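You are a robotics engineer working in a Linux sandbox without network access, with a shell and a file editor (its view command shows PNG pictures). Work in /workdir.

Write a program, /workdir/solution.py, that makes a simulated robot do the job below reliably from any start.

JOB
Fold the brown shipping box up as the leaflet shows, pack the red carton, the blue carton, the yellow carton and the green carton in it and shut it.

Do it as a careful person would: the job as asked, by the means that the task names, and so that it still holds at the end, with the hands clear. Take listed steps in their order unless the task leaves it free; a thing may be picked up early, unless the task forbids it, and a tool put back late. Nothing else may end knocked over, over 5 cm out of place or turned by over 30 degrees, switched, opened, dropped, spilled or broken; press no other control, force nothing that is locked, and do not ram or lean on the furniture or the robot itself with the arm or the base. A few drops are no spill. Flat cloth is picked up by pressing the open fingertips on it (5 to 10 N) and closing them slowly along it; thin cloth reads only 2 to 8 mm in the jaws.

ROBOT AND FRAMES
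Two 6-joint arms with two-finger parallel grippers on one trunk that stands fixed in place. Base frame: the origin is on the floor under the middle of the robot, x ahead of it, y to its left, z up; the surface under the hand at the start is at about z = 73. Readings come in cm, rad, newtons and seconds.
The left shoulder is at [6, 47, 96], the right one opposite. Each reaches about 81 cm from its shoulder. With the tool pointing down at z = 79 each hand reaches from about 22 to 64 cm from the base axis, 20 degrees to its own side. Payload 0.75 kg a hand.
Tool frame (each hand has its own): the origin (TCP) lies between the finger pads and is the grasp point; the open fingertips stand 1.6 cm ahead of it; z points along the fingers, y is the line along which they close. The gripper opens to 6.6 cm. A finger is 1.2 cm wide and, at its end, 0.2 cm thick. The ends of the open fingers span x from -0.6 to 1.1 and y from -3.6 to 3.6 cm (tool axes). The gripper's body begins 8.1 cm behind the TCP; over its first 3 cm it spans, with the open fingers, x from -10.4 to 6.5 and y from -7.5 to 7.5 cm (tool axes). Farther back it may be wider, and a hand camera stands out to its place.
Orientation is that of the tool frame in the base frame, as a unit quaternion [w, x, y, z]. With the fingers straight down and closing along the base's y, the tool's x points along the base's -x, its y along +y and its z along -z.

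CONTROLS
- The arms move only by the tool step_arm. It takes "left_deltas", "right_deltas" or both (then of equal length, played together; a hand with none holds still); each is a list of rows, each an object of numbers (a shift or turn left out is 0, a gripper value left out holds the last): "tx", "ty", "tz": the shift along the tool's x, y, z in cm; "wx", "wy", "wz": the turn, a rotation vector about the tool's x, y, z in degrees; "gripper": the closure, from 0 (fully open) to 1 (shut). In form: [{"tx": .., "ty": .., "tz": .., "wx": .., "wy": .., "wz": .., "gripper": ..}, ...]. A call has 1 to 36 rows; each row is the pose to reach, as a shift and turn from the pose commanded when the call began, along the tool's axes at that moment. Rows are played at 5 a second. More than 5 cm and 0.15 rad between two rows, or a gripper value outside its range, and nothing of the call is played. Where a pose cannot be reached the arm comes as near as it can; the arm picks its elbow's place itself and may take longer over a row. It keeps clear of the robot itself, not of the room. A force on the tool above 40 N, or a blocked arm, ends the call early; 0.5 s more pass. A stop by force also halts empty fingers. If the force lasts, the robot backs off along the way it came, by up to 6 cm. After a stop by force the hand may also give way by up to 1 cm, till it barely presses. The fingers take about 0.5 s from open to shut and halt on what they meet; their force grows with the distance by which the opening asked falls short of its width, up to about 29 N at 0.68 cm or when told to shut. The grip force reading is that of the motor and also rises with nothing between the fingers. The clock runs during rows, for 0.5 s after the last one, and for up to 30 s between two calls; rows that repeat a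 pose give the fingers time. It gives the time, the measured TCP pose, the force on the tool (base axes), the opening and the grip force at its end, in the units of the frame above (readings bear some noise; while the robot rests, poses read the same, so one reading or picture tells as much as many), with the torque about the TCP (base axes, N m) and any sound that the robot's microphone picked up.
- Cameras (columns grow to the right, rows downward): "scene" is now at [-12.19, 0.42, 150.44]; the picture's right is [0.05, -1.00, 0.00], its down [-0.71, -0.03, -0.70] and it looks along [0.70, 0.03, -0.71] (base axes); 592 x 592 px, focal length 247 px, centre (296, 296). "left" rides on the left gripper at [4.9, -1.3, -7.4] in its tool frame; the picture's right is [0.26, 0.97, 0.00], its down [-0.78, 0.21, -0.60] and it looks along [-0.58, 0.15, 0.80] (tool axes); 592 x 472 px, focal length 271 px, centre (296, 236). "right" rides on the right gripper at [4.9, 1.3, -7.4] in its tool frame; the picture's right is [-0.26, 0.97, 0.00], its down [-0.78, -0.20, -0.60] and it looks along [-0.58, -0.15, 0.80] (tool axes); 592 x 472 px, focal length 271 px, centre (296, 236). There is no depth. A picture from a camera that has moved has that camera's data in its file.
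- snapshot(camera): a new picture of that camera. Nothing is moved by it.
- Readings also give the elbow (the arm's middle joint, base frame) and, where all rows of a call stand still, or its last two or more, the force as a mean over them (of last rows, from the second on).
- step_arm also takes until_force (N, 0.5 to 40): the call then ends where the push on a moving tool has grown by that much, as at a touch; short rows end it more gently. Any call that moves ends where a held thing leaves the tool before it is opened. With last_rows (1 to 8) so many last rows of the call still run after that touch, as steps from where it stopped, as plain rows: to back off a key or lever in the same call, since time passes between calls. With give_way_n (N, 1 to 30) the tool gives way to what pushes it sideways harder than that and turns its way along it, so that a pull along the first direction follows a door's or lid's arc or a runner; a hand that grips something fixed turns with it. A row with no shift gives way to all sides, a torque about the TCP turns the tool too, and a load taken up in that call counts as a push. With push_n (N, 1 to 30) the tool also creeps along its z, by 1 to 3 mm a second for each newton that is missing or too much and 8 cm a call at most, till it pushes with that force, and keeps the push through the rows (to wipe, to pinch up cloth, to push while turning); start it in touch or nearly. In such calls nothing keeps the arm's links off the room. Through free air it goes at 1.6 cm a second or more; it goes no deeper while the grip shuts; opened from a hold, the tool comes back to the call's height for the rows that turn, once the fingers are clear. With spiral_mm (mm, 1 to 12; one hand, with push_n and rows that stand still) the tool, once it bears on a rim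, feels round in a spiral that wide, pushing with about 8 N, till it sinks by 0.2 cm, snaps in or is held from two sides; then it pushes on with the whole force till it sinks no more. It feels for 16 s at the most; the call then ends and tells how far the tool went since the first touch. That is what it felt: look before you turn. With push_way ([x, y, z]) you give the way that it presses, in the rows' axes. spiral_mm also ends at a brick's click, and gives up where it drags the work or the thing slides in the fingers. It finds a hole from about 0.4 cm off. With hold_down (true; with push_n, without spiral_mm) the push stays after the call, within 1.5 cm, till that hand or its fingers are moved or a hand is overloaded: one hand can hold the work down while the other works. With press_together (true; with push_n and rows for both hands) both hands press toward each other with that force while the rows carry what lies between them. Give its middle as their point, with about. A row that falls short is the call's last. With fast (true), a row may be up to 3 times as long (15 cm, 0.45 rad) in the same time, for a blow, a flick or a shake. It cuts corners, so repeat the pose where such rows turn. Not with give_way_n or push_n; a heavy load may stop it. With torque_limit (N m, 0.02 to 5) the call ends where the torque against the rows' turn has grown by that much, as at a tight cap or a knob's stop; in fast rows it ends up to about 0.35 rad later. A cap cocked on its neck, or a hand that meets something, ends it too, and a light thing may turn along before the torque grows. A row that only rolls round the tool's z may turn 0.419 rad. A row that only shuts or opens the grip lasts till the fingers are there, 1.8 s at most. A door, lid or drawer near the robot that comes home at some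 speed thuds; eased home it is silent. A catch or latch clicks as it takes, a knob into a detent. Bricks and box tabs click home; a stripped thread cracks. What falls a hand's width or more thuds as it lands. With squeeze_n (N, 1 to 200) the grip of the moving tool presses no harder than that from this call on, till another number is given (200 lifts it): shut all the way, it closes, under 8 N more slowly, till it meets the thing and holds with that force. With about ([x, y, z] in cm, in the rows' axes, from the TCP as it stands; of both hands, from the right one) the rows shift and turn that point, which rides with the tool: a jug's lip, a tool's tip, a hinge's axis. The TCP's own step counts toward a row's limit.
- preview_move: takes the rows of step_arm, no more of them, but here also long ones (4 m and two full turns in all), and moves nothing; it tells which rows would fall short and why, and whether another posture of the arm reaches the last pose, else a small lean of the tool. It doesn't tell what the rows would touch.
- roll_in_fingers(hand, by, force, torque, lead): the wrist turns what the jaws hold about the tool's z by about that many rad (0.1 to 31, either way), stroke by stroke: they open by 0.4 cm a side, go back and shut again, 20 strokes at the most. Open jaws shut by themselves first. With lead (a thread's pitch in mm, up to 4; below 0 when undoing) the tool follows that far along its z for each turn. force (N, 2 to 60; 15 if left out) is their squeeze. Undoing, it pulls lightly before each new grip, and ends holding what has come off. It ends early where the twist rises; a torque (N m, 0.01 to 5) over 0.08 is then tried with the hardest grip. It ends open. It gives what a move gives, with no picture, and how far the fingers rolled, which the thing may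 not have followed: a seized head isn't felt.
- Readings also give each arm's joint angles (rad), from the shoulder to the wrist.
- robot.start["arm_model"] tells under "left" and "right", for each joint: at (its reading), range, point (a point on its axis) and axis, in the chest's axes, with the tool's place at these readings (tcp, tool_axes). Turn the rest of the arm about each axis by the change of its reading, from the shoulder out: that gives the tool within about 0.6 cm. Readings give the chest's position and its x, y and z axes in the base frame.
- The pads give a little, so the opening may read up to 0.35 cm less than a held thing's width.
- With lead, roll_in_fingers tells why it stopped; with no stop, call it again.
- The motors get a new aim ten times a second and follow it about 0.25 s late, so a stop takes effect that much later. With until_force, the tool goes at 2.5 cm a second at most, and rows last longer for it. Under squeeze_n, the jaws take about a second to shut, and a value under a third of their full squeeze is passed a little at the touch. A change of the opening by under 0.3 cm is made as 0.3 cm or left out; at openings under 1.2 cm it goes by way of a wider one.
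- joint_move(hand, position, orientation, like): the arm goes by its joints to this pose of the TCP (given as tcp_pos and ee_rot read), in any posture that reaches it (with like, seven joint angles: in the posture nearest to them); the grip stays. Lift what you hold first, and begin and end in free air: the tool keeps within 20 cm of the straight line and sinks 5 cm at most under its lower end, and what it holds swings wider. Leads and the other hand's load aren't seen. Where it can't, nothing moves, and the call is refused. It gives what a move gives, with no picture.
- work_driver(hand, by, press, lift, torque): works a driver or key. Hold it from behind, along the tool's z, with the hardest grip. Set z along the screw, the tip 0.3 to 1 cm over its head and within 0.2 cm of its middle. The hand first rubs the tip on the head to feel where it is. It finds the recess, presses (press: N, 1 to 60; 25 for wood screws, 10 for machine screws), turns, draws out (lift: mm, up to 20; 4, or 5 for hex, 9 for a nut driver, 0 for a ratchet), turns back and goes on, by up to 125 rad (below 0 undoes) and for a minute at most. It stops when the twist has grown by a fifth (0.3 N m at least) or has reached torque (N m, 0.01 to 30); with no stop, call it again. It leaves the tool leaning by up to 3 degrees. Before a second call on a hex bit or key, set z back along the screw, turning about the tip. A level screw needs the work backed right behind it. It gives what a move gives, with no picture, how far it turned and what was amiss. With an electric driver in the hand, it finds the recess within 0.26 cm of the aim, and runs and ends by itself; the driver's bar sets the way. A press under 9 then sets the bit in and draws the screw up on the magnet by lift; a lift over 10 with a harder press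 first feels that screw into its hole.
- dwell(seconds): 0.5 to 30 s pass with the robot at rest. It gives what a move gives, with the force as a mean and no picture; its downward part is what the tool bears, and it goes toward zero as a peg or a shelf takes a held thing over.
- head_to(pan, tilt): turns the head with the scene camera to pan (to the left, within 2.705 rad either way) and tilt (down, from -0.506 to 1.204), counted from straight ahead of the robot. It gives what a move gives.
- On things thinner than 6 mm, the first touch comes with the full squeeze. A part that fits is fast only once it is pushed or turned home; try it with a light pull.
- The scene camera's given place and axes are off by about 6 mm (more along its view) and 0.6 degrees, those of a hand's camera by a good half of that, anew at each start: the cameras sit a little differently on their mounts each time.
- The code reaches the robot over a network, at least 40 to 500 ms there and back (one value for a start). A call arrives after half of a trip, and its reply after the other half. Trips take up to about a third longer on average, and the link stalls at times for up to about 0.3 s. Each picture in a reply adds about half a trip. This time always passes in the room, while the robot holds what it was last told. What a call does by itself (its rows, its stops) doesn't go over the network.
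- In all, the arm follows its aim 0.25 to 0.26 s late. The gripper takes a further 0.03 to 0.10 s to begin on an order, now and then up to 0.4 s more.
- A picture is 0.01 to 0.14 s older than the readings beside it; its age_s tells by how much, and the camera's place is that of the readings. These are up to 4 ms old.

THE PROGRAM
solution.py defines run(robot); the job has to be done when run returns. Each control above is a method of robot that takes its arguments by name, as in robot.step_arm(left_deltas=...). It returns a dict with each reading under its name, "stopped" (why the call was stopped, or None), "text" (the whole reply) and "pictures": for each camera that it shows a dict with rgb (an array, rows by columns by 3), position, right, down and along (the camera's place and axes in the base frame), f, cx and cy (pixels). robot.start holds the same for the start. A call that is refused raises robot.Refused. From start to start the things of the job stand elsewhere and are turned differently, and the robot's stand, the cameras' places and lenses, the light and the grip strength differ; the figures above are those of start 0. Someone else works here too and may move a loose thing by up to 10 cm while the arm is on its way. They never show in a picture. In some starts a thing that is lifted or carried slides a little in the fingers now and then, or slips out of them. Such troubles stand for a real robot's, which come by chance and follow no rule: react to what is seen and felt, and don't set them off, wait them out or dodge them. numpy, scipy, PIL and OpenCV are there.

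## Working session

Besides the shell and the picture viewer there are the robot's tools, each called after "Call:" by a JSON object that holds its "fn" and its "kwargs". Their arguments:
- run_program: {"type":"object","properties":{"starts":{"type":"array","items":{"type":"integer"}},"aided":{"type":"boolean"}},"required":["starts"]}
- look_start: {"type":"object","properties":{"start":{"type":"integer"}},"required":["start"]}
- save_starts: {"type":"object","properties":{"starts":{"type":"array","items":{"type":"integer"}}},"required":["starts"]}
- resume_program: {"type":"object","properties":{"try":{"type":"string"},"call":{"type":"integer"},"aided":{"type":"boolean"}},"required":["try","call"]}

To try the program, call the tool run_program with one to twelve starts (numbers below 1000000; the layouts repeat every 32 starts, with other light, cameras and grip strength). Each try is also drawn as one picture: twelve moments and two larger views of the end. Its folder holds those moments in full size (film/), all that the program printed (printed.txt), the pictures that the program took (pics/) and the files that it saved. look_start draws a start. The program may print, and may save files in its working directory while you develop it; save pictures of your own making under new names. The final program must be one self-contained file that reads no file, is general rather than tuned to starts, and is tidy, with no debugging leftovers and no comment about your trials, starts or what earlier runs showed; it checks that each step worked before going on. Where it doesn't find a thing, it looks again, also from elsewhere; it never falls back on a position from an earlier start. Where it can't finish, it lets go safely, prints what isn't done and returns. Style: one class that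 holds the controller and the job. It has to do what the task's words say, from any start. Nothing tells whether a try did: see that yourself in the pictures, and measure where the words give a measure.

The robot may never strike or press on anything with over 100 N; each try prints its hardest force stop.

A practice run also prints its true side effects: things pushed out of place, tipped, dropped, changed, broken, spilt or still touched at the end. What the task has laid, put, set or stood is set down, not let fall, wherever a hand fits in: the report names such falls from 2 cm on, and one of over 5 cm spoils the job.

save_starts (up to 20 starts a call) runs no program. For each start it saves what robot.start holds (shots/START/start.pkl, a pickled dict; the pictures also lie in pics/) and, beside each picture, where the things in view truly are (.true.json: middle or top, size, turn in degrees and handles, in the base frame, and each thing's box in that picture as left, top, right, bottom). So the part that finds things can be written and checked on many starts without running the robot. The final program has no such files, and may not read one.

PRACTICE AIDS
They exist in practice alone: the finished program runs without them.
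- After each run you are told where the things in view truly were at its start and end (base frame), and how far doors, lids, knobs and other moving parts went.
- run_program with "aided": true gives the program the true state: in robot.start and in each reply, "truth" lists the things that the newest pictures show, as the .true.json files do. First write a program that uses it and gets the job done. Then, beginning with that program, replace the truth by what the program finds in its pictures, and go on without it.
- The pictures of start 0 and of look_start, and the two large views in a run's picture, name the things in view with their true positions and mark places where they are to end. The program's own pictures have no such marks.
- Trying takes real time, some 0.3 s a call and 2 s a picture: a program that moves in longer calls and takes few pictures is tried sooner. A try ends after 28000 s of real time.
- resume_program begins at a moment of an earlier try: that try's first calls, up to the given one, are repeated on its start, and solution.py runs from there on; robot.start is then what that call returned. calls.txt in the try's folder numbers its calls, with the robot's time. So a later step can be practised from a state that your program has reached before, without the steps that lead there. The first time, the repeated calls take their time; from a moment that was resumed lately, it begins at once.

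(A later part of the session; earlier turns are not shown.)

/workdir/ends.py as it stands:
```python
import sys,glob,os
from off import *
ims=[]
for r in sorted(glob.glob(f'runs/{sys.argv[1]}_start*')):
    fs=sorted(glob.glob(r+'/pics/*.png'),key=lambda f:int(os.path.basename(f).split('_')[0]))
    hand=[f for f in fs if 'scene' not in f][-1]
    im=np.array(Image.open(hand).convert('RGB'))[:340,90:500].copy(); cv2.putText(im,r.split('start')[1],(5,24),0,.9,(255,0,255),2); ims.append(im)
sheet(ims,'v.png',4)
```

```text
truly, at the start (base frame, cm): brown shipping box middle [47.7, -3.4, 73.1], turned -167.0 degrees; red carton middle [37.5, 39.2, 74.2], turned -97.0 degrees; brown shipping box inside top [47.7, -3.6, 73.3], turned -167.0 degrees; blue carton middle [54.6, 28.0, 74.2], turned -16.0 degrees; yellow carton middle [35.9, -30.8, 73.9], turned -21.0 degrees; green carton middle [69.0, -36.5, 74.1], turned -100.0 degrees; brown shipping box right back ear middle [38.3, -16.4, 73.1], turned to 0.0 degrees (shut 90.0, open 0.0); brown shipping box right side middle [35.9, -6.1, 73.1], turned to 0.0 degrees (shut 90.0, open 0.0); brown shipping box right lid wing middle [41.6, -26.3, 73.1], turned to 0.0 degrees (shut 90.0, open 0.0); brown shipping box back wall middle [50.0, -13.7, 73.1], turned to -0.0 degrees (shut 90.0, open 0.0); brown shipping box lid middle [52.3, -23.5, 73.1], turned to 0.0 degrees (shut 90.0, open 0.0); brown shipping box right front ear middle [33.5, 4.4, 73.1], turned to -0.0 degrees (shut 90.0, open 0.0); brown shipping box lid flap middle [54.4, -32.9, 73.1], turned to 0.0 degrees (shut 90.0, open 0.0); brown shipping box left back ear middle [61.7, -11.0, 73.1], turned to 0.0 degrees (shut 90.0, open 0.0); brown shipping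 box front wall middle [45.3, 6.9, 73.1], turned to -0.0 degrees (shut 90.0, open 0.0); brown shipping box inner wall middle [44.1, 12.2, 73.1], turned to 0.0 degrees (shut 90.0, open 0.0)
truly, at the end (base frame, cm): brown shipping box inside top [39.7, 15.5, 73.3], turned -178.0 degrees; brown shipping box wall top middle [39.5, 23.5, 78.0], turned to 88.9 degrees (shut 90.0, open 0.0); brown shipping box right front ear middle [32.7, 23.3, 75.6], turned to 89.6 degrees (shut 90.0, open 0.0); brown shipping box front wall middle [39.5, 23.8, 75.6], turned to 89.4 degrees (shut 90.0, open 0.0); brown shipping box inner wall middle [39.5, 23.1, 75.6], turned to 90.2 degrees (shut 90.0, open 0.0); brown shipping box lid flap middle [39.5, 22.7, 75.3], turned to 87.5 degrees (shut 90.0, open 0.0); brown shipping box right side middle [30.0, 15.3, 75.6], turned to 89.5 degrees (shut 90.0, open 0.0); brown shipping box right lid wing middle [30.6, 15.1, 75.8], turned to 94.0 degrees (shut 90.0, open 0.0); brown shipping box lid middle [39.7, 15.1, 77.6], turned to 92.7 degrees (shut 90.0, open 0.0); brown shipping box left side middle [49.4, 15.9, 75.6], turned to 89.5 degrees (shut 90.0, open 0.0); brown shipping box back wall middle [39.9, 7.5, 75.6], turned to 89.8 degrees (shut 90.0, open 0.0)
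truly, parts that move: brown shipping box right back ear turns from 90 (shut) to 0 (open) degrees: 0 at the start, -27.8 to 154.4 on the way, 89.6 at the end; brown shipping box right side turns from 90 (shut) to 0 (open) degrees: 0 at the start, 0 to 147.3 on the way, 89.5 at the end; brown shipping box right lid wing turns from 90 (shut) to 0 (open) degrees: 0 at the start, 0 to 169.4 on the way, 94 at the end; brown shipping box back wall turns from 90 (shut) to 0 (open) degrees: -0 at the start, -0.4 to 90.5 on the way, 89.8 at the end; brown shipping box lid turns from 90 (shut) to 0 (open) degrees: 0 at the start, -0.3 to 92.7 on the way, 92.7 at the end; brown shipping box right front ear turns from 90 (shut) to 0 (open) degrees: -0 at the start, -27.8 to 154.1 on the way, 89.6 at the end; brown shipping box lid flap turns from 90 (shut) to 0 (open) degrees: 0 at the start, 0 to 119.6 on the way, 87.5 at the end; brown shipping box left back ear turns from 90 (shut) to 0 (open) degrees: 0 at the start, -24.2 to 151 on the way, 89.6 at the end
raising the near wall: stopped in row 12 (left hand): the force on the tool passed its limit at 40 N (the readings are from after the stop); the commanded pose is now the measured one
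The box is folded, packed and shut.

start 224: the program ran to its end; ended at 1514 s after 625 calls; force stops 0; side effects: none; picture: runs/113_start224/film.png
truly, at the start (base frame, cm): brown shipping box middle [43.1, 3.1, 73.1], turned 161.0 degrees; red carton middle [51.0, 33.5, 74.2], turned -124.0 degrees; brown shipping box inside top [43.1, 3.0, 73.3], turned 161.0 degrees; blue carton middle [40.9, 43.4, 74.2], turned 110.0 degrees; yellow carton middle [37.6, -35.3, 73.9], turned 110.0 degrees; green carton middle [61.9, -40.6, 74.1], turned -74.0 degrees; brown shipping box lid middle [36.3, -16.4, 73.1], turned to 0.0 degrees (shut 90.0, open 0.0); brown shipping box back wall middle [39.6, -6.9, 73.1], turned to -0.0 degrees (shut 90.0, open 0.0); brown shipping box left lid wing middle [46.6, -20.3, 73.1], turned to 0.0 degrees (shut 90.0, open 0.0); brown shipping box lid flap middle [33.1, -25.4, 73.1], turned to 0.0 degrees (shut 90.0, open 0.0); brown shipping box right front ear middle [35.3, 17.2, 73.1], turned to -0.0 degrees (shut 90.0, open 0.0); brown shipping box left back ear middle [51.0, -10.8, 73.1], turned to 0.0 degrees (shut 90.0, open 0.0); brown shipping box right lid wing middle [25.8, -13.0, 73.1], turned to 0.0 degrees (shut 90.0, open 0.0); brown shipping box wall top middle [47.5, 15.7, 73.1], turned to -0.0 degrees (shut 90.0, open 0.0); brown shipping box front wall middle [46.6, 13.1, 73.1], turned to -0.0 degrees (shut 90.0, open 0.0); brown shipping box inner wall middle [48.4, 18.2, 73.1], turned to -0.0 degrees (shut 90.0, open 0.0)
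truly, at the end (base frame, cm): brown shipping box inside top [40.2, 14.6, 73.3], turned -178.0 degrees; brown shipping box wall top middle [39.9, 22.6, 78.0], turned to 88.9 degrees (shut 90.0, open 0.0); brown shipping box front wall middle [39.8, 23.0, 75.6], turned to 89.4 degrees (shut 90.0, open 0.0); brown shipping box inner wall middle [39.9, 22.2, 75.6], turned to 90.2 degrees (shut 90.0, open 0.0); brown shipping box lid flap middle [39.9, 21.9, 75.3], turned to 88.1 degrees (shut 90.0, open 0.0); brown shipping box right side middle [30.5, 14.4, 75.6], turned to 89.4 degrees (shut 90.0, open 0.0); brown shipping box right lid wing middle [31.1, 14.2, 75.8], turned to 92.2 degrees (shut 90.0, open 0.0); brown shipping box lid middle [40.2, 14.3, 77.6], turned to 92.2 degrees (shut 90.0, open 0.0); brown shipping box left side middle [49.8, 15.2, 75.6], turned to 89.4 degrees (shut 90.0, open 0.0); brown shipping box back wall middle [40.5, 6.6, 75.6], turned to 90.3 degrees (shut 90.0, open 0.0)
truly, parts that move: brown shipping box lid turns from 90 (shut) to 0 (open) degrees: 0 at the start, -2 to 92.2 on the way, 92.2 at the end; brown shipping box back wall turns from 90 (shut) to 0 (open) degrees: -0 at the start, -0.4 to 90.5 on the way, 90.3 at the end; brown shipping box left lid wing turns from 90 (shut) to 0 (open) degrees: 0 at the start, 0 to 168.9 on the way, 94.1 at the end; brown shipping box lid flap turns from 90 (shut) to 0 (open) degrees: 0 at the start, 0 to 119.2 on the way, 88.1 at the end; brown shipping box right front ear turns from 90 (shut) to 0 (open) degrees: -0 at the start, -31.6 to 153.7 on the way, 89.6 at the end; brown shipping box left back ear turns from 90 (shut) to 0 (open) degrees: 0 at the start, -34.8 to 151.5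 on the way, 89.8 at the end; brown shipping box right lid wing turns from 90 (shut) to 0 (open) degrees: 0 at the start, 0 to 165.2 on the way, 92.2 at the end; brown shipping box wall top turns from 90 (shut) to 0 (open) degrees: -0 at the start, -0 to 97.1 on the way, 88.9 at the end
The box is folded, packed and shut.

start 225: the program ran to its end; ended at 1513 s after 743 calls; force stops 1, the hardest at 40 N; side effects: none; picture: runs/113_start225/film.png
truly, at the start (base frame, cm): brown shipping box middle [34.8, 9.0, 73.1], turned -175.0 degrees; red carton middle [23.3, 41.7, 74.2], turned -160.0 degrees; brown shipping box inside top [34.8, 8.8, 73.3], turned -175.0 degrees; blue carton middle [35.0, 41.2, 74.2], turned 138.0 degrees; yellow carton middle [32.0, -32.4, 73.9], turned -172.0 degrees; green carton middle [53.6, -36.3, 74.1], turned 92.0 degrees; brown shipping box right back ear middle [23.7, -2.5, 73.1], turned to 0.0 degrees (shut 90.0, open 0.0); brown shipping box right lid wing middle [25.5, -12.8, 73.1], turned to 0.0 degrees (shut 90.0, open 0.0); brown shipping box back wall middle [35.7, -1.5, 73.1], turned to -0.0 degrees (shut 90.0, open 0.0); brown shipping box lid middle [36.5, -11.5, 73.1], turned to 0.0 degrees (shut 90.0, open 0.0); brown shipping box inner wall middle [33.4, 25.0, 73.1], turned to 0.0 degrees (shut 90.0, open 0.0); brown shipping box left front ear middle [45.9, 20.7, 73.1], turned to -0.0 degrees (shut 90.0, open 0.0); brown shipping box wall top middle [33.7, 22.3, 73.1], turned to -0.0 degrees (shut 90.0, open 0.0); brown shipping box front wall middle [33.9, 19.6, 73.1], turned to -0.0 degrees (shut 90.0, open 0.0); brown shipping box right side middle [22.8, 8.0, 73.1], turned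 to 0.0 degrees (shut 90.0, open 0.0); brown shipping box lid flap middle [37.3, -21.1, 73.1], turned to 0.0 degrees (shut 90.0, open 0.0)
truly, at the end (base frame, cm): brown shipping box middle [39.3, -1.0, 73.2], turned 178.0 degrees; red carton middle [23.3, 41.7, 74.2], turned -160.0 degrees; brown shipping box inside top [39.3, -1.2, 73.3], turned 178.0 degrees; blue carton middle [35.0, 41.2, 74.2], turned 138.0 degrees; yellow carton middle [32.1, -42.1, 73.9], turned 138.0 degrees; green carton middle [52.2, -42.4, 74.1], turned 91.0 degrees; brown shipping box lid flap middle [38.2, -31.2, 73.2], turned to 0.3 degrees (shut 90.0, open 0.0); brown shipping box right lid wing middle [27.5, -21.5, 73.2], turned to 0.2 degrees (shut 90.0, open 0.0); brown shipping box lid middle [38.5, -21.6, 73.1], turned to 0.0 degrees (shut 90.0, open 0.0); brown shipping box inner wall middle [39.7, 10.4, 79.1], turned to 41.4 degrees (shut 90.0, open 0.0); brown shipping box wall top middle [39.7, 11.0, 76.5], turned to 25.5 degrees (shut 90.0, open 0.0); brown shipping box right back ear middle [31.8, -8.9, 75.8], turned to 83.2 degrees (shut 90.0, open 0.0); brown shipping box left lid wing middle [49.6, -22.3, 73.2], turned to 0.8 degrees (shut 90.0, open 0.0); brown shipping box back wall middle [38.9, -11.6, 73.2], turned to -0.0 degrees (shut 90.0, open 0.0); brown shipping box right front ear middle [32.7, 7.1, 75.8], turned to 88.9 degrees (shut 90.0, open 0.0); brown shipping box front wall middle [39.7, 9.0, 74.7], turned to 39.8 degrees (shut 90.0, open 0.0)
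truly, parts that move: brown shipping box right back ear turns from 90 (shut) to 0 (open) degrees: 0 at the start, -27.3 to 154.2 on the way, 83.2 at the end; brown shipping box right lid wing turns from 90 (shut) to 0 (open) degrees: 0 at the start, 0 to 0.2 on the way, 0.2 at the end; brown shipping box back wall turns from 90 (shut) to 0 (open) degrees: -0 at the start, -0.7 to 6.9 on the way, -0 at the end; brown shipping box lid turns from 90 (shut) to 0 (open) degrees: 0 at the start, -0.2 to 0.3 on the way, 0 at the end; brown shipping box inner wall turns from 90 (shut) to 0 (open) degrees: 0 at the start, 0 to 92.2 on the way, 41.4 at the end; brown shipping box left front ear turns from 90 (shut) to 0 (open) degrees: -0 at the start, -27.8 to 153 on the way, 88.8 at the end; brown shipping box wall top turns from 90 (shut) to 0 (open) degrees: -0 at the start, -0 to 97.1 on the way, 25.5 at the end; brown shipping box front wall turns from 90 (shut) to 0 (open) degrees: -0 at the start, -0.1 to 88.7 on the way, 39.8 at the end
rolling the front wall: the box is not where it was
rolling the front wall: the box is not where it was
rolling the front wall: the box is not where it was
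rolling the front wall: the box is not where it was
rolling the front wall: the box is not where it was
rolling the front wall: rolling the front wall did not succeed
rolling the front wall: stopped in row 9 (left hand): the force on the tool passed its limit at 40 N (the readings are from after the stop); the commanded pose is now the measured one
rolling the front wall: the box is not where it was
rolling the front wall: the box is not where it was
rolling the front wall: the inner wall is not between the jaws
rolling the front wall: the box is not where it was
rolling the front wall: the box is not where it was
rolling the front wall: the box is not where it was
rolling the front wall: rolling the front wall did not succeed
Stopped, as rolling the front wall did not succeed. Not done: rolling the front wall, folding the wings and the flap, packing the cartons, shutting the lid.

start 226: the program ran to its end; ended at 1629 s after 692 calls; force stops 0; side effects: none; picture: runs/113_start226/film.png
truly, at the start (base frame, cm): brown shipping box middle [41.2, -0.4, 73.1], turned 175.0 degrees; red carton middle [39.7, 38.1, 74.2], turned 145.0 degrees; brown shipping box inside top [41.1, -0.6, 73.3], turned 175.0 degrees; blue carton middle [62.9, 21.7, 74.2], turned 85.0 degrees; yellow carton middle [52.1, -37.3, 73.9], turned 4.0 degrees; green carton middle [48.8, -50.7, 74.1], turned 116.0 degrees; brown shipping box right back ear middle [28.2, -9.8, 73.1], turned to 0.0 degrees (shut 90.0, open 0.0); brown shipping box right lid wing middle [28.2, -20.2, 73.1], turned to 0.0 degrees (shut 90.0, open 0.0); brown shipping box back wall middle [40.2, -11.0, 73.1], turned to -0.0 degrees (shut 90.0, open 0.0); brown shipping box right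 front ear middle [30.1, 11.4, 73.1], turned to -0.0 degrees (shut 90.0, open 0.0); brown shipping box lid middle [39.2, -21.0, 73.1], turned to 0.0 degrees (shut 90.0, open 0.0); brown shipping box front wall middle [42.1, 10.1, 73.1], turned to -0.0 degrees (shut 90.0, open 0.0); brown shipping box wall top middle [42.4, 12.8, 73.1], turned to -0.0 degrees (shut 90.0, open 0.0); brown shipping box right side middle [29.1, 0.7, 73.1], turned to 0.0 degrees (shut 90.0, open 0.0); brown shipping box inner wall middle [42.6, 15.5, 73.1], turned to 0.0 degrees (shut 90.0, open 0.0); brown shipping box lid flap middle [38.3, -30.5, 73.1], turned to 0.0 degrees (shut 90.0, open 0.0)
truly, at the end (base frame, cm): brown shipping box middle [39.7, 15.4, 73.1], turned -178.0 degrees; brown shipping box inside top [39.7, 15.2, 73.3], turned -178.0 degrees; brown shipping box wall top middle [39.4, 23.2, 78.0], turned to 88.7 degrees (shut 90.0, open 0.0); brown shipping box front wall middle [39.4, 23.6, 75.6], turned to 89.4 degrees (shut 90.0, open 0.0); brown shipping box inner wall middle [39.5, 22.8, 75.6], turned to 90.5 degrees (shut 90.0, open 0.0); brown shipping box lid flap middle [39.5, 22.4, 75.3], turned to 86.3 degrees (shut 90.0, open 0.0); brown shipping box right side middle [30.1, 15.0, 75.6], turned to 89.5 degrees (shut 90.0, open 0.0); brown shipping box right lid wing middle [30.7, 14.7, 75.8], turned to 93.4 degrees (shut 90.0, open 0.0); brown shipping box lid middle [39.7, 14.8, 77.6], turned to 93.7 degrees (shut 90.0, open 0.0); brown shipping box left side middle [49.4, 15.7, 75.6], turned to 89.5 degrees (shut 90.0, open 0.0); brown shipping box back wall middle [40.0, 7.2, 75.6], turned to 88.8 degrees (shut 90.0, open 0.0)
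truly, parts that move: brown shipping box right back ear turns from 90 (shut) to 0 (open) degrees: 0 at the start, -33.8 to 154.5 on the way, 90 at the end; brown shipping box right lid wing turns from 90 (shut) to 0 (open) degrees: 0 at the start, 0 to 167.9 on the way, 93.4 at the end; brown shipping box back wall turns from 90 (shut) to 0 (open) degrees: -0 at the start, -1.1 to 90.5 on the way, 88.8 at the end; brown shipping box right front ear turns from 90 (shut) to 0 (open) degrees: -0 at the start, -33.4 to 154 on the way, 89.6 at the end; brown shipping box lid turns from 90 (shut) to 0 (open) degrees: 0 at the start, -0.4 to 93.7 on the way, 93.7 at the end; brown shipping box front wall turns from 90 (shut) to 0 (open) degrees: -0 at the start, -0.1 to 90.5 on the way, 89.4 at the end; brown shipping box wall top turns from 90 (shut) to 0 (open) degrees: -0 at the start, -0 to 97.1 on the way, 88.7 at the end; brown shipping box right side turns from 90 (shut) to 0 (open) degrees: 0 at the start, 0 to 149.3 on the way, 89.5 at the end
The box is folded, packed and shut.

start 227: the program ran to its end; ended at 1618 s after 658 calls; force stops 0; side effects: none; picture: runs/113_start227/film.png
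truly, at the start (base frame, cm): brown shipping box middle [44.2, 9.6, 73.1], turned 146.0 degrees; red carton middle [28.1, 25.9, 74.2], turned 93.0 degrees; brown shipping box inside top [44.1, 9.5, 73.3], turned 146.0 degrees; blue carton middle [33.9, 35.0, 74.2], turned -121.0 degrees; yellow carton middle [31.0, -33.3, 73.9], turned 157.0 degrees; green carton middle [53.1, -13.5, 74.1], turned 34.0 degrees; brown shipping box lid middle [32.7, -7.5, 73.1], turned to 0.0 degrees (shut 90.0, open 0.0); brown shipping box back wall middle [38.3, 0.8, 73.1], turned to -0.0 degrees (shut 90.0, open 0.0); brown shipping box right front ear middle [40.1, 25.2, 73.1], turned to -0.0 degrees (shut 90.0, open 0.0); brown shipping box left lid wing middle [41.7, -13.9, 73.1], turned to 0.0 degrees (shut 90.0, open 0.0); brown shipping box lid flap middle [27.4, -15.5, 73.1], turned to 0.0 degrees (shut 90.0, open 0.0); brown shipping box right lid wing middle [23.4, -1.7, 73.1], turned to 0.0 degrees (shut 90.0, open 0.0); brown shipping box left back ear middle [48.4, -5.8, 73.1], turned to 0.0 degrees (shut 90.0, open 0.0); brown shipping box front wall middle [50.1, 18.4, 73.1], turned to -0.0 degrees (shut 90.0, open 0.0); brown shipping box wall top middle [51.6, 20.7, 73.1], turned to -0.0 degrees (shut 90.0, open 0.0); brown shipping box right side middle [34.2, 16.3, 73.1], turned to 0.0 degrees (shut 90.0, open 0.0)
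truly, at the end (base frame, cm): brown shipping box middle [39.6, 15.1, 73.1], turned -177.0 degrees; brown shipping box inside top [39.6, 15.0, 73.3], turned -177.0 degrees; brown shipping box wall top middle [39.3, 23.0, 78.0], turned to 89.3 degrees (shut 90.0, open 0.0); brown shipping box front wall middle [39.3, 23.3, 75.6], turned to 89.4 degrees (shut 90.0, open 0.0); brown shipping box inner wall middle [39.3, 22.6, 75.6], turned to 89.9 degrees (shut 90.0, open 0.0); brown shipping box lid flap middle [39.3, 22.1, 75.5], turned to 85.5 degrees (shut 90.0, open 0.0); brown shipping box right side middle [30.0, 14.7, 75.6], turned to 89.6 degrees (shut 90.0, open 0.0); brown shipping box right lid wing middle [30.6, 14.3, 75.9], turned to 95.7 degrees (shut 90.0, open 0.0); brown shipping box lid middle [39.7, 14.4, 77.7], turned to 94.2 degrees (shut 90.0, open 0.0); brown shipping box left side middle [49.3, 15.6, 75.6], turned to 89.6 degrees (shut 90.0, open 0.0); brown shipping box back wall middle [40.0, 6.9, 75.6], turned to 87.5 degrees (shut 90.0, open 0.0)
truly, parts that move: brown shipping box lid turns from 90 (shut) to 0 (open) degrees: 0 at the start, -1.8 to 94.2 on the way, 94.2 at the end; brown shipping box back wall turns from 90 (shut) to 0 (open) degrees: -0 at the start, -1.1 to 90.5 on the way, 87.5 at the end; brown shipping box right front ear turns from 90 (shut) to 0 (open) degrees: -0 at the start, -32.5 to 153.8 on the way, 89.6 at the end; brown shipping box left lid wing turns from 90 (shut) to 0 (open) degrees: 0 at the start, 0 to 170.4 on the way, 95.1 at the end; brown shipping box lid flap turns from 90 (shut) to 0 (open) degrees: 0 at the start, 0 to 107.8 on the way, 85.5 at the end; brown shipping box right lid wing turns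 from 90 (shut) to 0 (open) degrees: 0 at the start, 0 to 172 on the way, 95.7 at the end; brown shipping box left back ear turns from 90 (shut) to 0 (open) degrees: 0 at the start, -30.2 to 151.9 on the way, 89.4 at the end; brown shipping box front wall turns from 90 (shut) to 0 (open) degrees: -0 at the start, -0.1 to 90.5 on the way, 89.4 at the end
The box is folded, packed and shut.

start 228: the program ran to its end; ended at 1413 s after 581 calls; force stops 0; side effects: spares parcel flap is still touched; spares parcel right dust is still touched; picture: runs/113_start228/film.png
truly, at the start (base frame, cm): brown shipping box middle [41.6, 16.4, 73.1], turned 162.0 degrees; red carton middle [66.5, 36.0, 74.2], turned 97.0 degrees; brown shipping box inside top [41.6, 16.2, 73.3], turned 162.0 degrees; blue carton middle [62.5, 48.6, 74.2], turned -124.0 degrees; yellow carton middle [61.6, -26.4, 73.9], turned -39.0 degrees; green carton middle [40.8, -24.0, 74.1], turned -104.0 degrees; brown shipping box right lid wing middle [24.7, -0.1, 73.1], turned to 0.0 degrees (shut 90.0, open 0.0); brown shipping box lid flap middle [32.3, -12.4, 73.1], turned to 0.0 degrees (shut 90.0, open 0.0); brown shipping box lid middle [35.3, -3.2, 73.1], turned to 0.0 degrees (shut 90.0, open 0.0); brown shipping box inner wall middle [46.5, 31.6, 73.1], turned to 0.0 degrees (shut 90.0, open 0.0); brown shipping box wall top middle [45.7, 29.1, 73.1], turned to -0.0 degrees (shut 90.0, open 0.0); brown shipping box front wall middle [44.9, 26.5, 73.1], turned to -0.0 degrees (shut 90.0, open 0.0); brown shipping box back wall middle [38.4, 6.3, 73.1], turned to -0.0 degrees (shut 90.0, open 0.0); brown shipping box right back ear middle [26.9, 10.1, 73.1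], turned to 0.0 degrees (shut 90.0, open 0.0); brown shipping box left lid wing middle [45.7, -6.9, 73.1], turned to 0.0 degrees (shut 90.0, open 0.0); brown shipping box left front ear middle [56.4, 22.9, 73.1], turned to -0.0 degrees (shut 90.0, open 0.0)
truly, at the end (base frame, cm): brown shipping box middle [34.5, 0.8, 77.6], turned 113.0 degrees; red carton middle [39.7, 44.5, 74.2], turned 97.0 degrees; brown shipping box inside top [34.3, 0.7, 77.6], turned 113.0 degrees; blue carton middle [51.6, 46.2, 74.2], turned -124.0 degrees; yellow carton middle [51.0, -44.1, 73.9], turned -39.0 degrees; green carton middle [33.3, -42.2, 74.1], turned -105.0 degrees; brown shipping box right front ear middle [37.3, 10.4, 81.4], turned to 88.8 degrees (shut 90.0, open 0.0); brown shipping box right side middle [29.7, 9.7, 77.8], turned to 86.2 degrees (shut 90.0, open 0.0); brown shipping box left lid wing middle [21.8, -18.2, 71.4], turned to 1.0 degrees (shut 90.0, open 0.0); brown shipping box left back ear middle [29.6, -9.1, 78.6], turned to 88.0 degrees (shut 90.0, open 0.0); brown shipping box left side middle [37.3, -8.1, 81.7], turned to 83.7 degrees (shut 90.0, open 0.0); brown shipping box inner wall middle [39.8, 5.0, 86.6], turned to 35.8 degrees (shut 90.0, open 0.0); brown shipping box wall top middle [42.0, 5.7, 85.3], turned to 46.5 degrees (shut 90.0, open 0.0); brown shipping box front wall middle [41.7, 5.0, 82.8], turned to 50.8 degrees (shut 90.0, open 0.0); brown shipping box right back ear middle [24.1, 3.8, 75.7], turned to 88.0 degrees (shut 90.0, open 0.0); brown shipping box left front ear middle [42.6, -2.1, 84.3], turned to 88.5 degrees (shut 90.0, open 0.0)
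truly, parts that move: brown shipping box right lid wing turns from 90 (shut) to 0 (open) degrees: 0 at the start, 0 to 0.2 on the way, 0.2 at the end; brown shipping box lid flap turns from 90 (shut) to 0 (open) degrees: 0 at the start, 0 to 0.2 on the way, 0.1 at the end; brown shipping box lid turns from 90 (shut) to 0 (open) degrees: 0 at the start, -0.2 to 0.3 on the way, -0.1 at the end; brown shipping box inner wall turns from 90 (shut) to 0 (open) degrees: 0 at the start, 0 to 70 on the way, 35.8 at the end; brown shipping box wall top turns from 90 (shut) to 0 (open) degrees: -0 at the start, -0 to 97.3 on the way, 46.5 at the end; brown shipping box front wall turns from 90 (shut) to 0 (open) degrees: -0 at the start, -0.1 to 88.7 on the way, 50.8 at the end; brown shipping box back wall turns from 90 (shut) to 0 (open) degrees: -0 at the start, -11.6 to 7.3 on the way, -11.6 at the end; brown shipping box right back ear turns from 90 (shut) to 0 (open) degrees: 0 at the start, -32.2 to 153.8 on the way, 88 at the end
rolling the front wall: the box is not where it was
rolling the front wall: the box is not seen
rolling the front wall: the box is not seen
rolling the front wall: the box is not where it was
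rolling the front wall: the box is not seen
rolling the front wall: the box is not seen
rolling the front wall: the box is not seen
rolling the front wall: rolling the front wall did not succeed
rolling the front wall: the box is not seen
rolling the front wall: the box is not seen
Stopped, as rolling the front wall did not succeed. Not done: rolling the front wall, folding the wings and the flap, packing the cartons, shutting the lid.

start 249: the program ran to its end; ended at 1766 s after 722 calls; force stops 0; side effects: none; picture: runs/113_start249/film.png
truly, at the start (base frame, cm): brown shipping box middle [33.3, -10.3, 73.1], turned -167.0 degrees; red carton middle [27.6, 36.7, 74.2], turned 128.0 degrees; brown shipping box inside top [33.4, -10.4, 73.3], turned -167.0 degrees; blue carton middle [40.2, 16.7, 74.2], turned 78.0 degrees; yellow carton middle [27.1, -48.2, 73.9], turned 104.0 degrees; green carton middle [52.6, -44.4, 74.1], turned 17.0 degrees; brown shipping box inner wall middle [29.6, 5.3, 73.1], turned to 0.0 degrees (shut 90.0, open 0.0); brown shipping box wall top middle [30.3, 2.7, 73.1], turned to -0.0 degrees (shut 90.0, open 0.0); brown shipping box front wall middle [30.9, 0.0, 73.1], turned to -0.0 degrees (shut 90.0, open 0.0); brown shipping box left front ear middle [42.6, 3.0, 73.1], turned to -0.0 degrees (shut 90.0, open 0.0); brown shipping box left side middle [45.1, -7.5, 73.1], turned to 0.0 degrees (shut 90.0, open 0.0); brown shipping box lid middle [38.1, -30.3, 73.1], turned to 0.0 degrees (shut 90.0, open 0.0); brown shipping box back wall middle [35.8, -20.6, 73.1], turned to -0.0 degrees (shut 90.0, open 0.0); brown shipping box right lid wing middle [27.4, -33.2, 73.1], turned to 0.0 degrees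 (shut 90.0, open 0.0); brown shipping box right back ear middle [24.1, -23.3, 73.1], turned to 0.0 degrees (shut 90.0, open 0.0); brown shipping box right side middle [21.6, -13.1, 73.1], turned to 0.0 degrees (shut 90.0, open 0.0)
truly, at the end (base frame, cm): brown shipping box middle [40.0, 15.3, 73.1], turned -178.0 degrees; brown shipping box inside top [40.0, 15.1, 73.3], turned -178.0 degrees; brown shipping box wall top middle [39.7, 23.2, 78.0], turned to 89.6 degrees (shut 90.0, open 0.0); brown shipping box front wall middle [39.7, 23.5, 75.6], turned to 89.4 degrees (shut 90.0, open 0.0); brown shipping box inner wall middle [39.7, 22.8, 75.6], turned to 89.6 degrees (shut 90.0, open 0.0); brown shipping box lid flap middle [39.7, 22.4, 75.3], turned to 87.6 degrees (shut 90.0, open 0.0); brown shipping box right side middle [30.3, 14.9, 75.6], turned to 89.5 degrees (shut 90.0, open 0.0); brown shipping box right lid wing middle [31.0, 14.7, 75.8], turned to 95.3 degrees (shut 90.0, open 0.0); brown shipping box lid middle [40.0, 14.8, 77.6], turned to 92.6 degrees (shut 90.0, open 0.0); brown shipping box right back ear middle [33.3, 7.2, 75.6], turned to 89.9 degrees (shut 90.0, open 0.0); brown shipping box left side middle [49.7, 15.7, 75.6], turned to 89.4 degrees (shut 90.0, open 0.0); brown shipping box back wall middle [40.3, 7.2, 75.6], turned to 89.9 degrees (shut 90.0, open 0.0)
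truly, parts that move: brown shipping box inner wall turns from 90 (shut) to 0 (open) degrees: 0 at the start, 0 to 111.1 on the way, 89.6 at the end; brown shipping box wall top turns from 90 (shut) to 0 (open) degrees: -0 at the start, -0 to 96.5 on the way, 89.6 at the end; brown shipping box front wall turns from 90 (shut) to 0 (open) degrees: -0 at the start, -0.1 to 90.6 on the way, 89.4 at the end; brown shipping box left front ear turns from 90 (shut) to 0 (open) degrees: -0 at the start, -25.2 to 152.8 on the way, 89.6 at the end; brown shipping box left side turns from 90 (shut) to 0 (open) degrees: 0 at the start, 0 to 146.8 on the way, 89.4 at the end; brown shipping box lid turns from 90 (shut) to 0 (open) degrees: 0 at the start, -0.3 to 92.6 on the way, 92.6 at the end; brown shipping box back wall turns from 90 (shut) to 0 (open) degrees: -0 at the start, -0.9 to 90.5 on the way, 89.9 at the end; brown shipping box right lid wing turns from 90 (shut) to 0 (open) degrees: 0 at the start, 0 to 170.8 on the way, 95.3 at the end
rolling the front wall: the box is not where it was
The box is folded, packed and shut.
```

```bash
cd /workdir && python3 ends.py 113 && cp v.png ends113.png; sed -n '/def fork_up/,/# The lid.s wings/p' final.py; grep -n -A40 'def until' final.py; grep -n -A32 'def recover' final.py
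```

```text
    def fork_up(self, hand, hinge, length, pivot, rise, sag, top, rest):
        """Swings the free end of the blank up and back with open jaws.

        The other hand, which grips the box, first tips it about a pivot so that the end rises off the table.
        """
        holder, out = self.other(hand), np.sign(hinge[1]) * Y
        tilt = np.degrees(rise / (abs(hinge[1] - pivot) + length))
        lift, lowest = rise - length * cos_sin(tilt)[1], np.degrees(np.arcsin(rise / length))

        def at(style, angle, up=0, away=0):
            (c, s), (ct, st) = cos_sin(angle), cos_sin(max(48, angle))
            return jaw(hinge, out, X, style, length * c - 2.6 * ct + away, up + length * s - 2.6 * st, -42, 4.6)

        def way(style):
            return [at(style, tilt, lift + 3, 3.5), at(style, tilt, lift - sag, 3.5),
                    *(at(style, angle) for angle in np.linspace(lowest, top, 5))]

        def tipped(share):
            return swung(grip, pivot * Y, np.cross(out, Z), share * tilt)

        at = partial(at, self.approach(hand, way, styles(0, 15, -15)))
        grip, back = pressed(self.aimed(holder), 0), np.linspace(1, 0, 5)
        self.move({holder: [grip, tipped(1)], hand: [at(tilt, lift + 3, 3.5), at(tilt, lift - sag, 3.5)]},
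                  step=0.8, swing=0.03)
        self.go(hand, at(tilt, lift - sag), step=0.8)
        self.move({holder: [*map(tipped, back), pressed(grip, 14)],
                   hand: [at(np.degrees(np.arcsin((rise - share * lift) / length)), share * lift) for share in back]},
                  step=0.6)
        self.go(hand, *map(at, (*np.linspace(lowest, top, 14), top)), step=1.3)
        self.wait(2)
        self.go(hand, *map(at, np.linspace(top, rest, 8)), step=1.3)
        self.go(hand, at(rest, 0.5, 1.5), at(rest, 4, 5), step=1.2)

    def crease_front(self):
        self.bring(FRONT_SPOT)
        self.let_go(*HANDS)
        self.grip_near_wall(3, lambda grip: [swung(grip, 32.2 * Y, -X, 5)])
        self.expect("front", 0, 0.5)
        self.fork_up(self.fore, np.array([3, -HALF_WIDTH, CARD / 2]), 10, 32.2, 4.5, 1.3, 92, 56)
        self.expect("front", 45)
        self.let_go(self.rear)
        self.survey(self.fore, "front", y=-4)

    def roll_front(self):
        """Stands the front wall up and rolls its inner half over the ears between the jaws.

        The inner finger raises a wall that is still straight, the outer one a wall that has sprung open again.
        """
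        hand, at = self.fore, partial(jaw, np.array([0, -HALF_WIDTH, CARD / 2]), -Y, X)

        def rolling(style, dip, tilt):
            (c, s), (ct, st) = cos_sin(dip), cos_sin(min(90, dip + 90))
            x, z = 0.7 * st + 3.1 * c + CARD / 2 * s, 4.8 + 0.7 * ct - 3.1 * s + CARD / 2 * c
            gap = 5.9 if dip < 0 else (x + np.interp(dip, (0, 25, 45), (0.85, 0.45, 0.25))) / cos_sin(tilt)[0]
            return at(style, -x, z, tilt, gap, np.interp(dip, (-90, -30, 25), (0, 6, 9)),
                      np.interp(dip, (-30, 25), (4, 0)), finger=-1)

        def way(style):
            stations = (-90, -42), (-60, -42), (-30, -38), (0, -30), (25, -20), (45, -12), (65, -4)
            angles = [cos_sin(angle) for angle in np.linspace(max(31, self.angle("front") - 12), 84, 4)]
            if self.angle("inner") < 30:
                poses = [at(style, 8.5 * c + 0.3, 8.5 * s, -42, 5.9, finger=-1) for c, s in angles]
            else:
                poses, stations = [at(style, 3.4 * c - 0.1, 3.4 * s, -42, JAW) for c, s in angles], stations[4:]
            return [moved(poses[0], -2 * Y + 2 * Z), moved(poses[0], -2 * Y), *poses,
                    *(rolling(style, *station) for station in stations)]

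        def clamp(tilt, gap):
            return at(style, 0.15, 1.65, tilt, gap, squeeze=JAW)

        self.bring(FRONT_SPOT, 1.5)
        self.hold_down(self.rear, 3, 2)
        style = self.approach(hand, lambda style: way(style)[:-2], styles(0, 15))
        poses = way(style)
        self.go(hand, *poses[:6], step=1)
        self.expect_front(52, 51, 63)
        self.clicks = 0
        self.go(hand, *poses[6:], step=0.4)
        self.go(hand, at(style, 0.15, 1.65, 4, 2.4), step=0.4)
        self.go(hand, clamp(4, 2), clamp(4, 2))
        if self.width(hand) > 1.3:
            self.go(hand, *(clamp(*pair) for pair in ((-2, 1.8), (-8, 1.5), (-14, 1.3), (-7, 1.1))), swing=0.04)
        self.go(hand, clamp(0, 1), clamp(0, 1), swing=0.04)
        if self.width(hand) < 0.55:
            self.expect_front(50, 0, 0)
            raise RuntimeError("the inner wall is not between the jaws")
        self.expect_front(90, 80, 100)
        self.let_go(self.rear)

    def expect_front(self, *angles):
        for name, angle in zip(("front", "top", "inner"), angles):
            self.expect(name, angle, 1)

    def seat_tabs(self):
        """Slides the jaws down the rolled wall, which draws its tabs into the slots so that it stays rolled."""
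        grip = pressed(self.aimed(self.fore), 0)
        self.go(self.fore, grip._replace(gap=1.6))
        self.go(self.fore, grip)
        self.go(self.fore, grip, grip, *[pressed(moved(grip, -0.9 * Z), 16)] * 3, step=0.5, squeeze_n=12)
        self.release(self.fore)

    def press_front(self):
        """Pushes the inner wall's tabs home."""
        def way(style):
            pose = posed(np.array([0, -7.7, 5.15]), -Z, -Y, style, 5)
            return [moved(pose, 5 * Z), moved(pose, 0.5 * Z), *[pressed(pose, 27)] * 3, pose, moved(pose, 4 * Z)]

        self.go(self.fore, *way(self.approach(self.fore, way, styles(0, 15))), step=0.8)

    def close_front(self):
        def step():
            if self.angle("front") < 30:
                return self.crease_front()
            if self.angle("front") > 80:
                self.hold_front(self.state[PLACE].copy())
            else:
                if self.angle("top") > 60:
                    self.expect_front(self.angle("front"), 51, 63)
                self.roll_front()
            self.seat_tabs()
            self.press_front()
            self.expect_front(90, 88, 92)
            self.survey(self.fore, "front")

        self.until("rolling the front wall", lambda: self.angle("front") > 82 and self.clicks, step, "front", tries=7)
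        self.locked = (*SIDE_WALLS, *EARS, "front", "top", "inner")
        for name in self.locked:
            self.expect(name, 89.5, 0.4)

    # The lid's wings and flap
1016:    def until(self, aim, done, step, *creases, tries=4):
1017-        """Repeats a step until its aim is seen to be reached; after trouble, lets go and looks again first."""
1018-        upset = False
1019-        for tries_left in range(tries, -1, -1):
1020-            try:
1021-                if upset:
1022-                    self.recover(*creases)
1023-                upset = False
1024-                if done():
1025-                    return
1026-                if tries_left:
1027-                    step()
1028-            except RuntimeError as trouble:
1029-                print(f"{aim}: {trouble}")
1030-                upset = True
1031-        raise RuntimeError(f"{aim} did not succeed")
1032-
1033-    def recover(self, *creases):
1034-        """Lets go and measures the box; the hands first go straight up, as card may have sprung up between the jaws."""
1035-        for hand in HANDS:
1036-            self.release(hand)
1037-            pose = pressed(self.aimed(hand), 0)
1038-            raised = moved(pose, max(0, 18 - pose.tip[2]) * Z)
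1039-            if 7 < pose.tip[2] < 17 and self.room(hand, [pose, raised]) > 0:
1040-                self.go(hand, raised)
1041-        self.let_go(*HANDS)
1042-        self.observe("scene", span=16)
1043-        self.survey(self.fore, *creases, y=4)
1044-        self.park(self.fore)
1045-
1046-    def release(self, hand):
1047-        """Takes the load off a hand, opens it and draws it back."""
1048-        pose = pressed(self.aimed(hand), 0)
1049-        self.holding.pop(hand, None)
1050-        if pose.tip[2] < 7 or pose.gap < 4:
1051-            unloaded, pose = pose, pose._replace(gap=max(4, pose.gap))
1052-            self.go(hand, unloaded, pose, pose, squeeze_n=200)
1053-            ways = [[pose, moved(pose, 6 * unit(Z - share * pose.tool[:, 2]))] for share in (1, 0, 5)]
1054-            self.go(hand, max(ways, key=lambda way: min(0, self.room(hand, way)))[1])
1055-
1056-    def let_go(self, *hands):
1033:    def recover(self, *creases):
1034-        """Lets go and measures the box; the hands first go straight up, as card may have sprung up between the jaws."""
1035-        for hand in HANDS:
1036-            self.release(hand)
1037-            pose = pressed(self.aimed(hand), 0)
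1038-            raised = moved(pose, max(0, 18 - pose.tip[2]) * Z)
1039-            if 7 < pose.tip[2] < 17 and self.room(hand, [pose, raised]) > 0:
1040-                self.go(hand, raised)
1041-        self.let_go(*HANDS)
1042-        self.observe("scene", span=16)
1043-        self.survey(self.fore, *creases, y=4)
1044-        self.park(self.fore)
1045-
1046-    def release(self, hand):
1047-        """Takes the load off a hand, opens it and draws it back."""
1048-        pose = pressed(self.aimed(hand), 0)
1049-        self.holding.pop(hand, None)
1050-        if pose.tip[2] < 7 or pose.gap < 4:
1051-            unloaded, pose = pose, pose._replace(gap=max(4, pose.gap))
1052-            self.go(hand, unloaded, pose, pose, squeeze_n=200)
1053-            ways = [[pose, moved(pose, 6 * unit(Z - share * pose.tool[:, 2]))] for share in (1, 0, 5)]
1054-            self.go(hand, max(ways, key=lambda way: min(0, self.room(hand, way)))[1])
1055-
1056-    def let_go(self, *hands):
1057-        for hand in hands:
1058-            self.release(hand)
1059-        for hand in hands:
1060-            self.park(hand)
1061-
1062-    # Holding and moving the box
1063-
1064-    def hold_down(self, hand, y, gap):
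1065-        """Presses the box onto the table with two spaced fingertips."""
```

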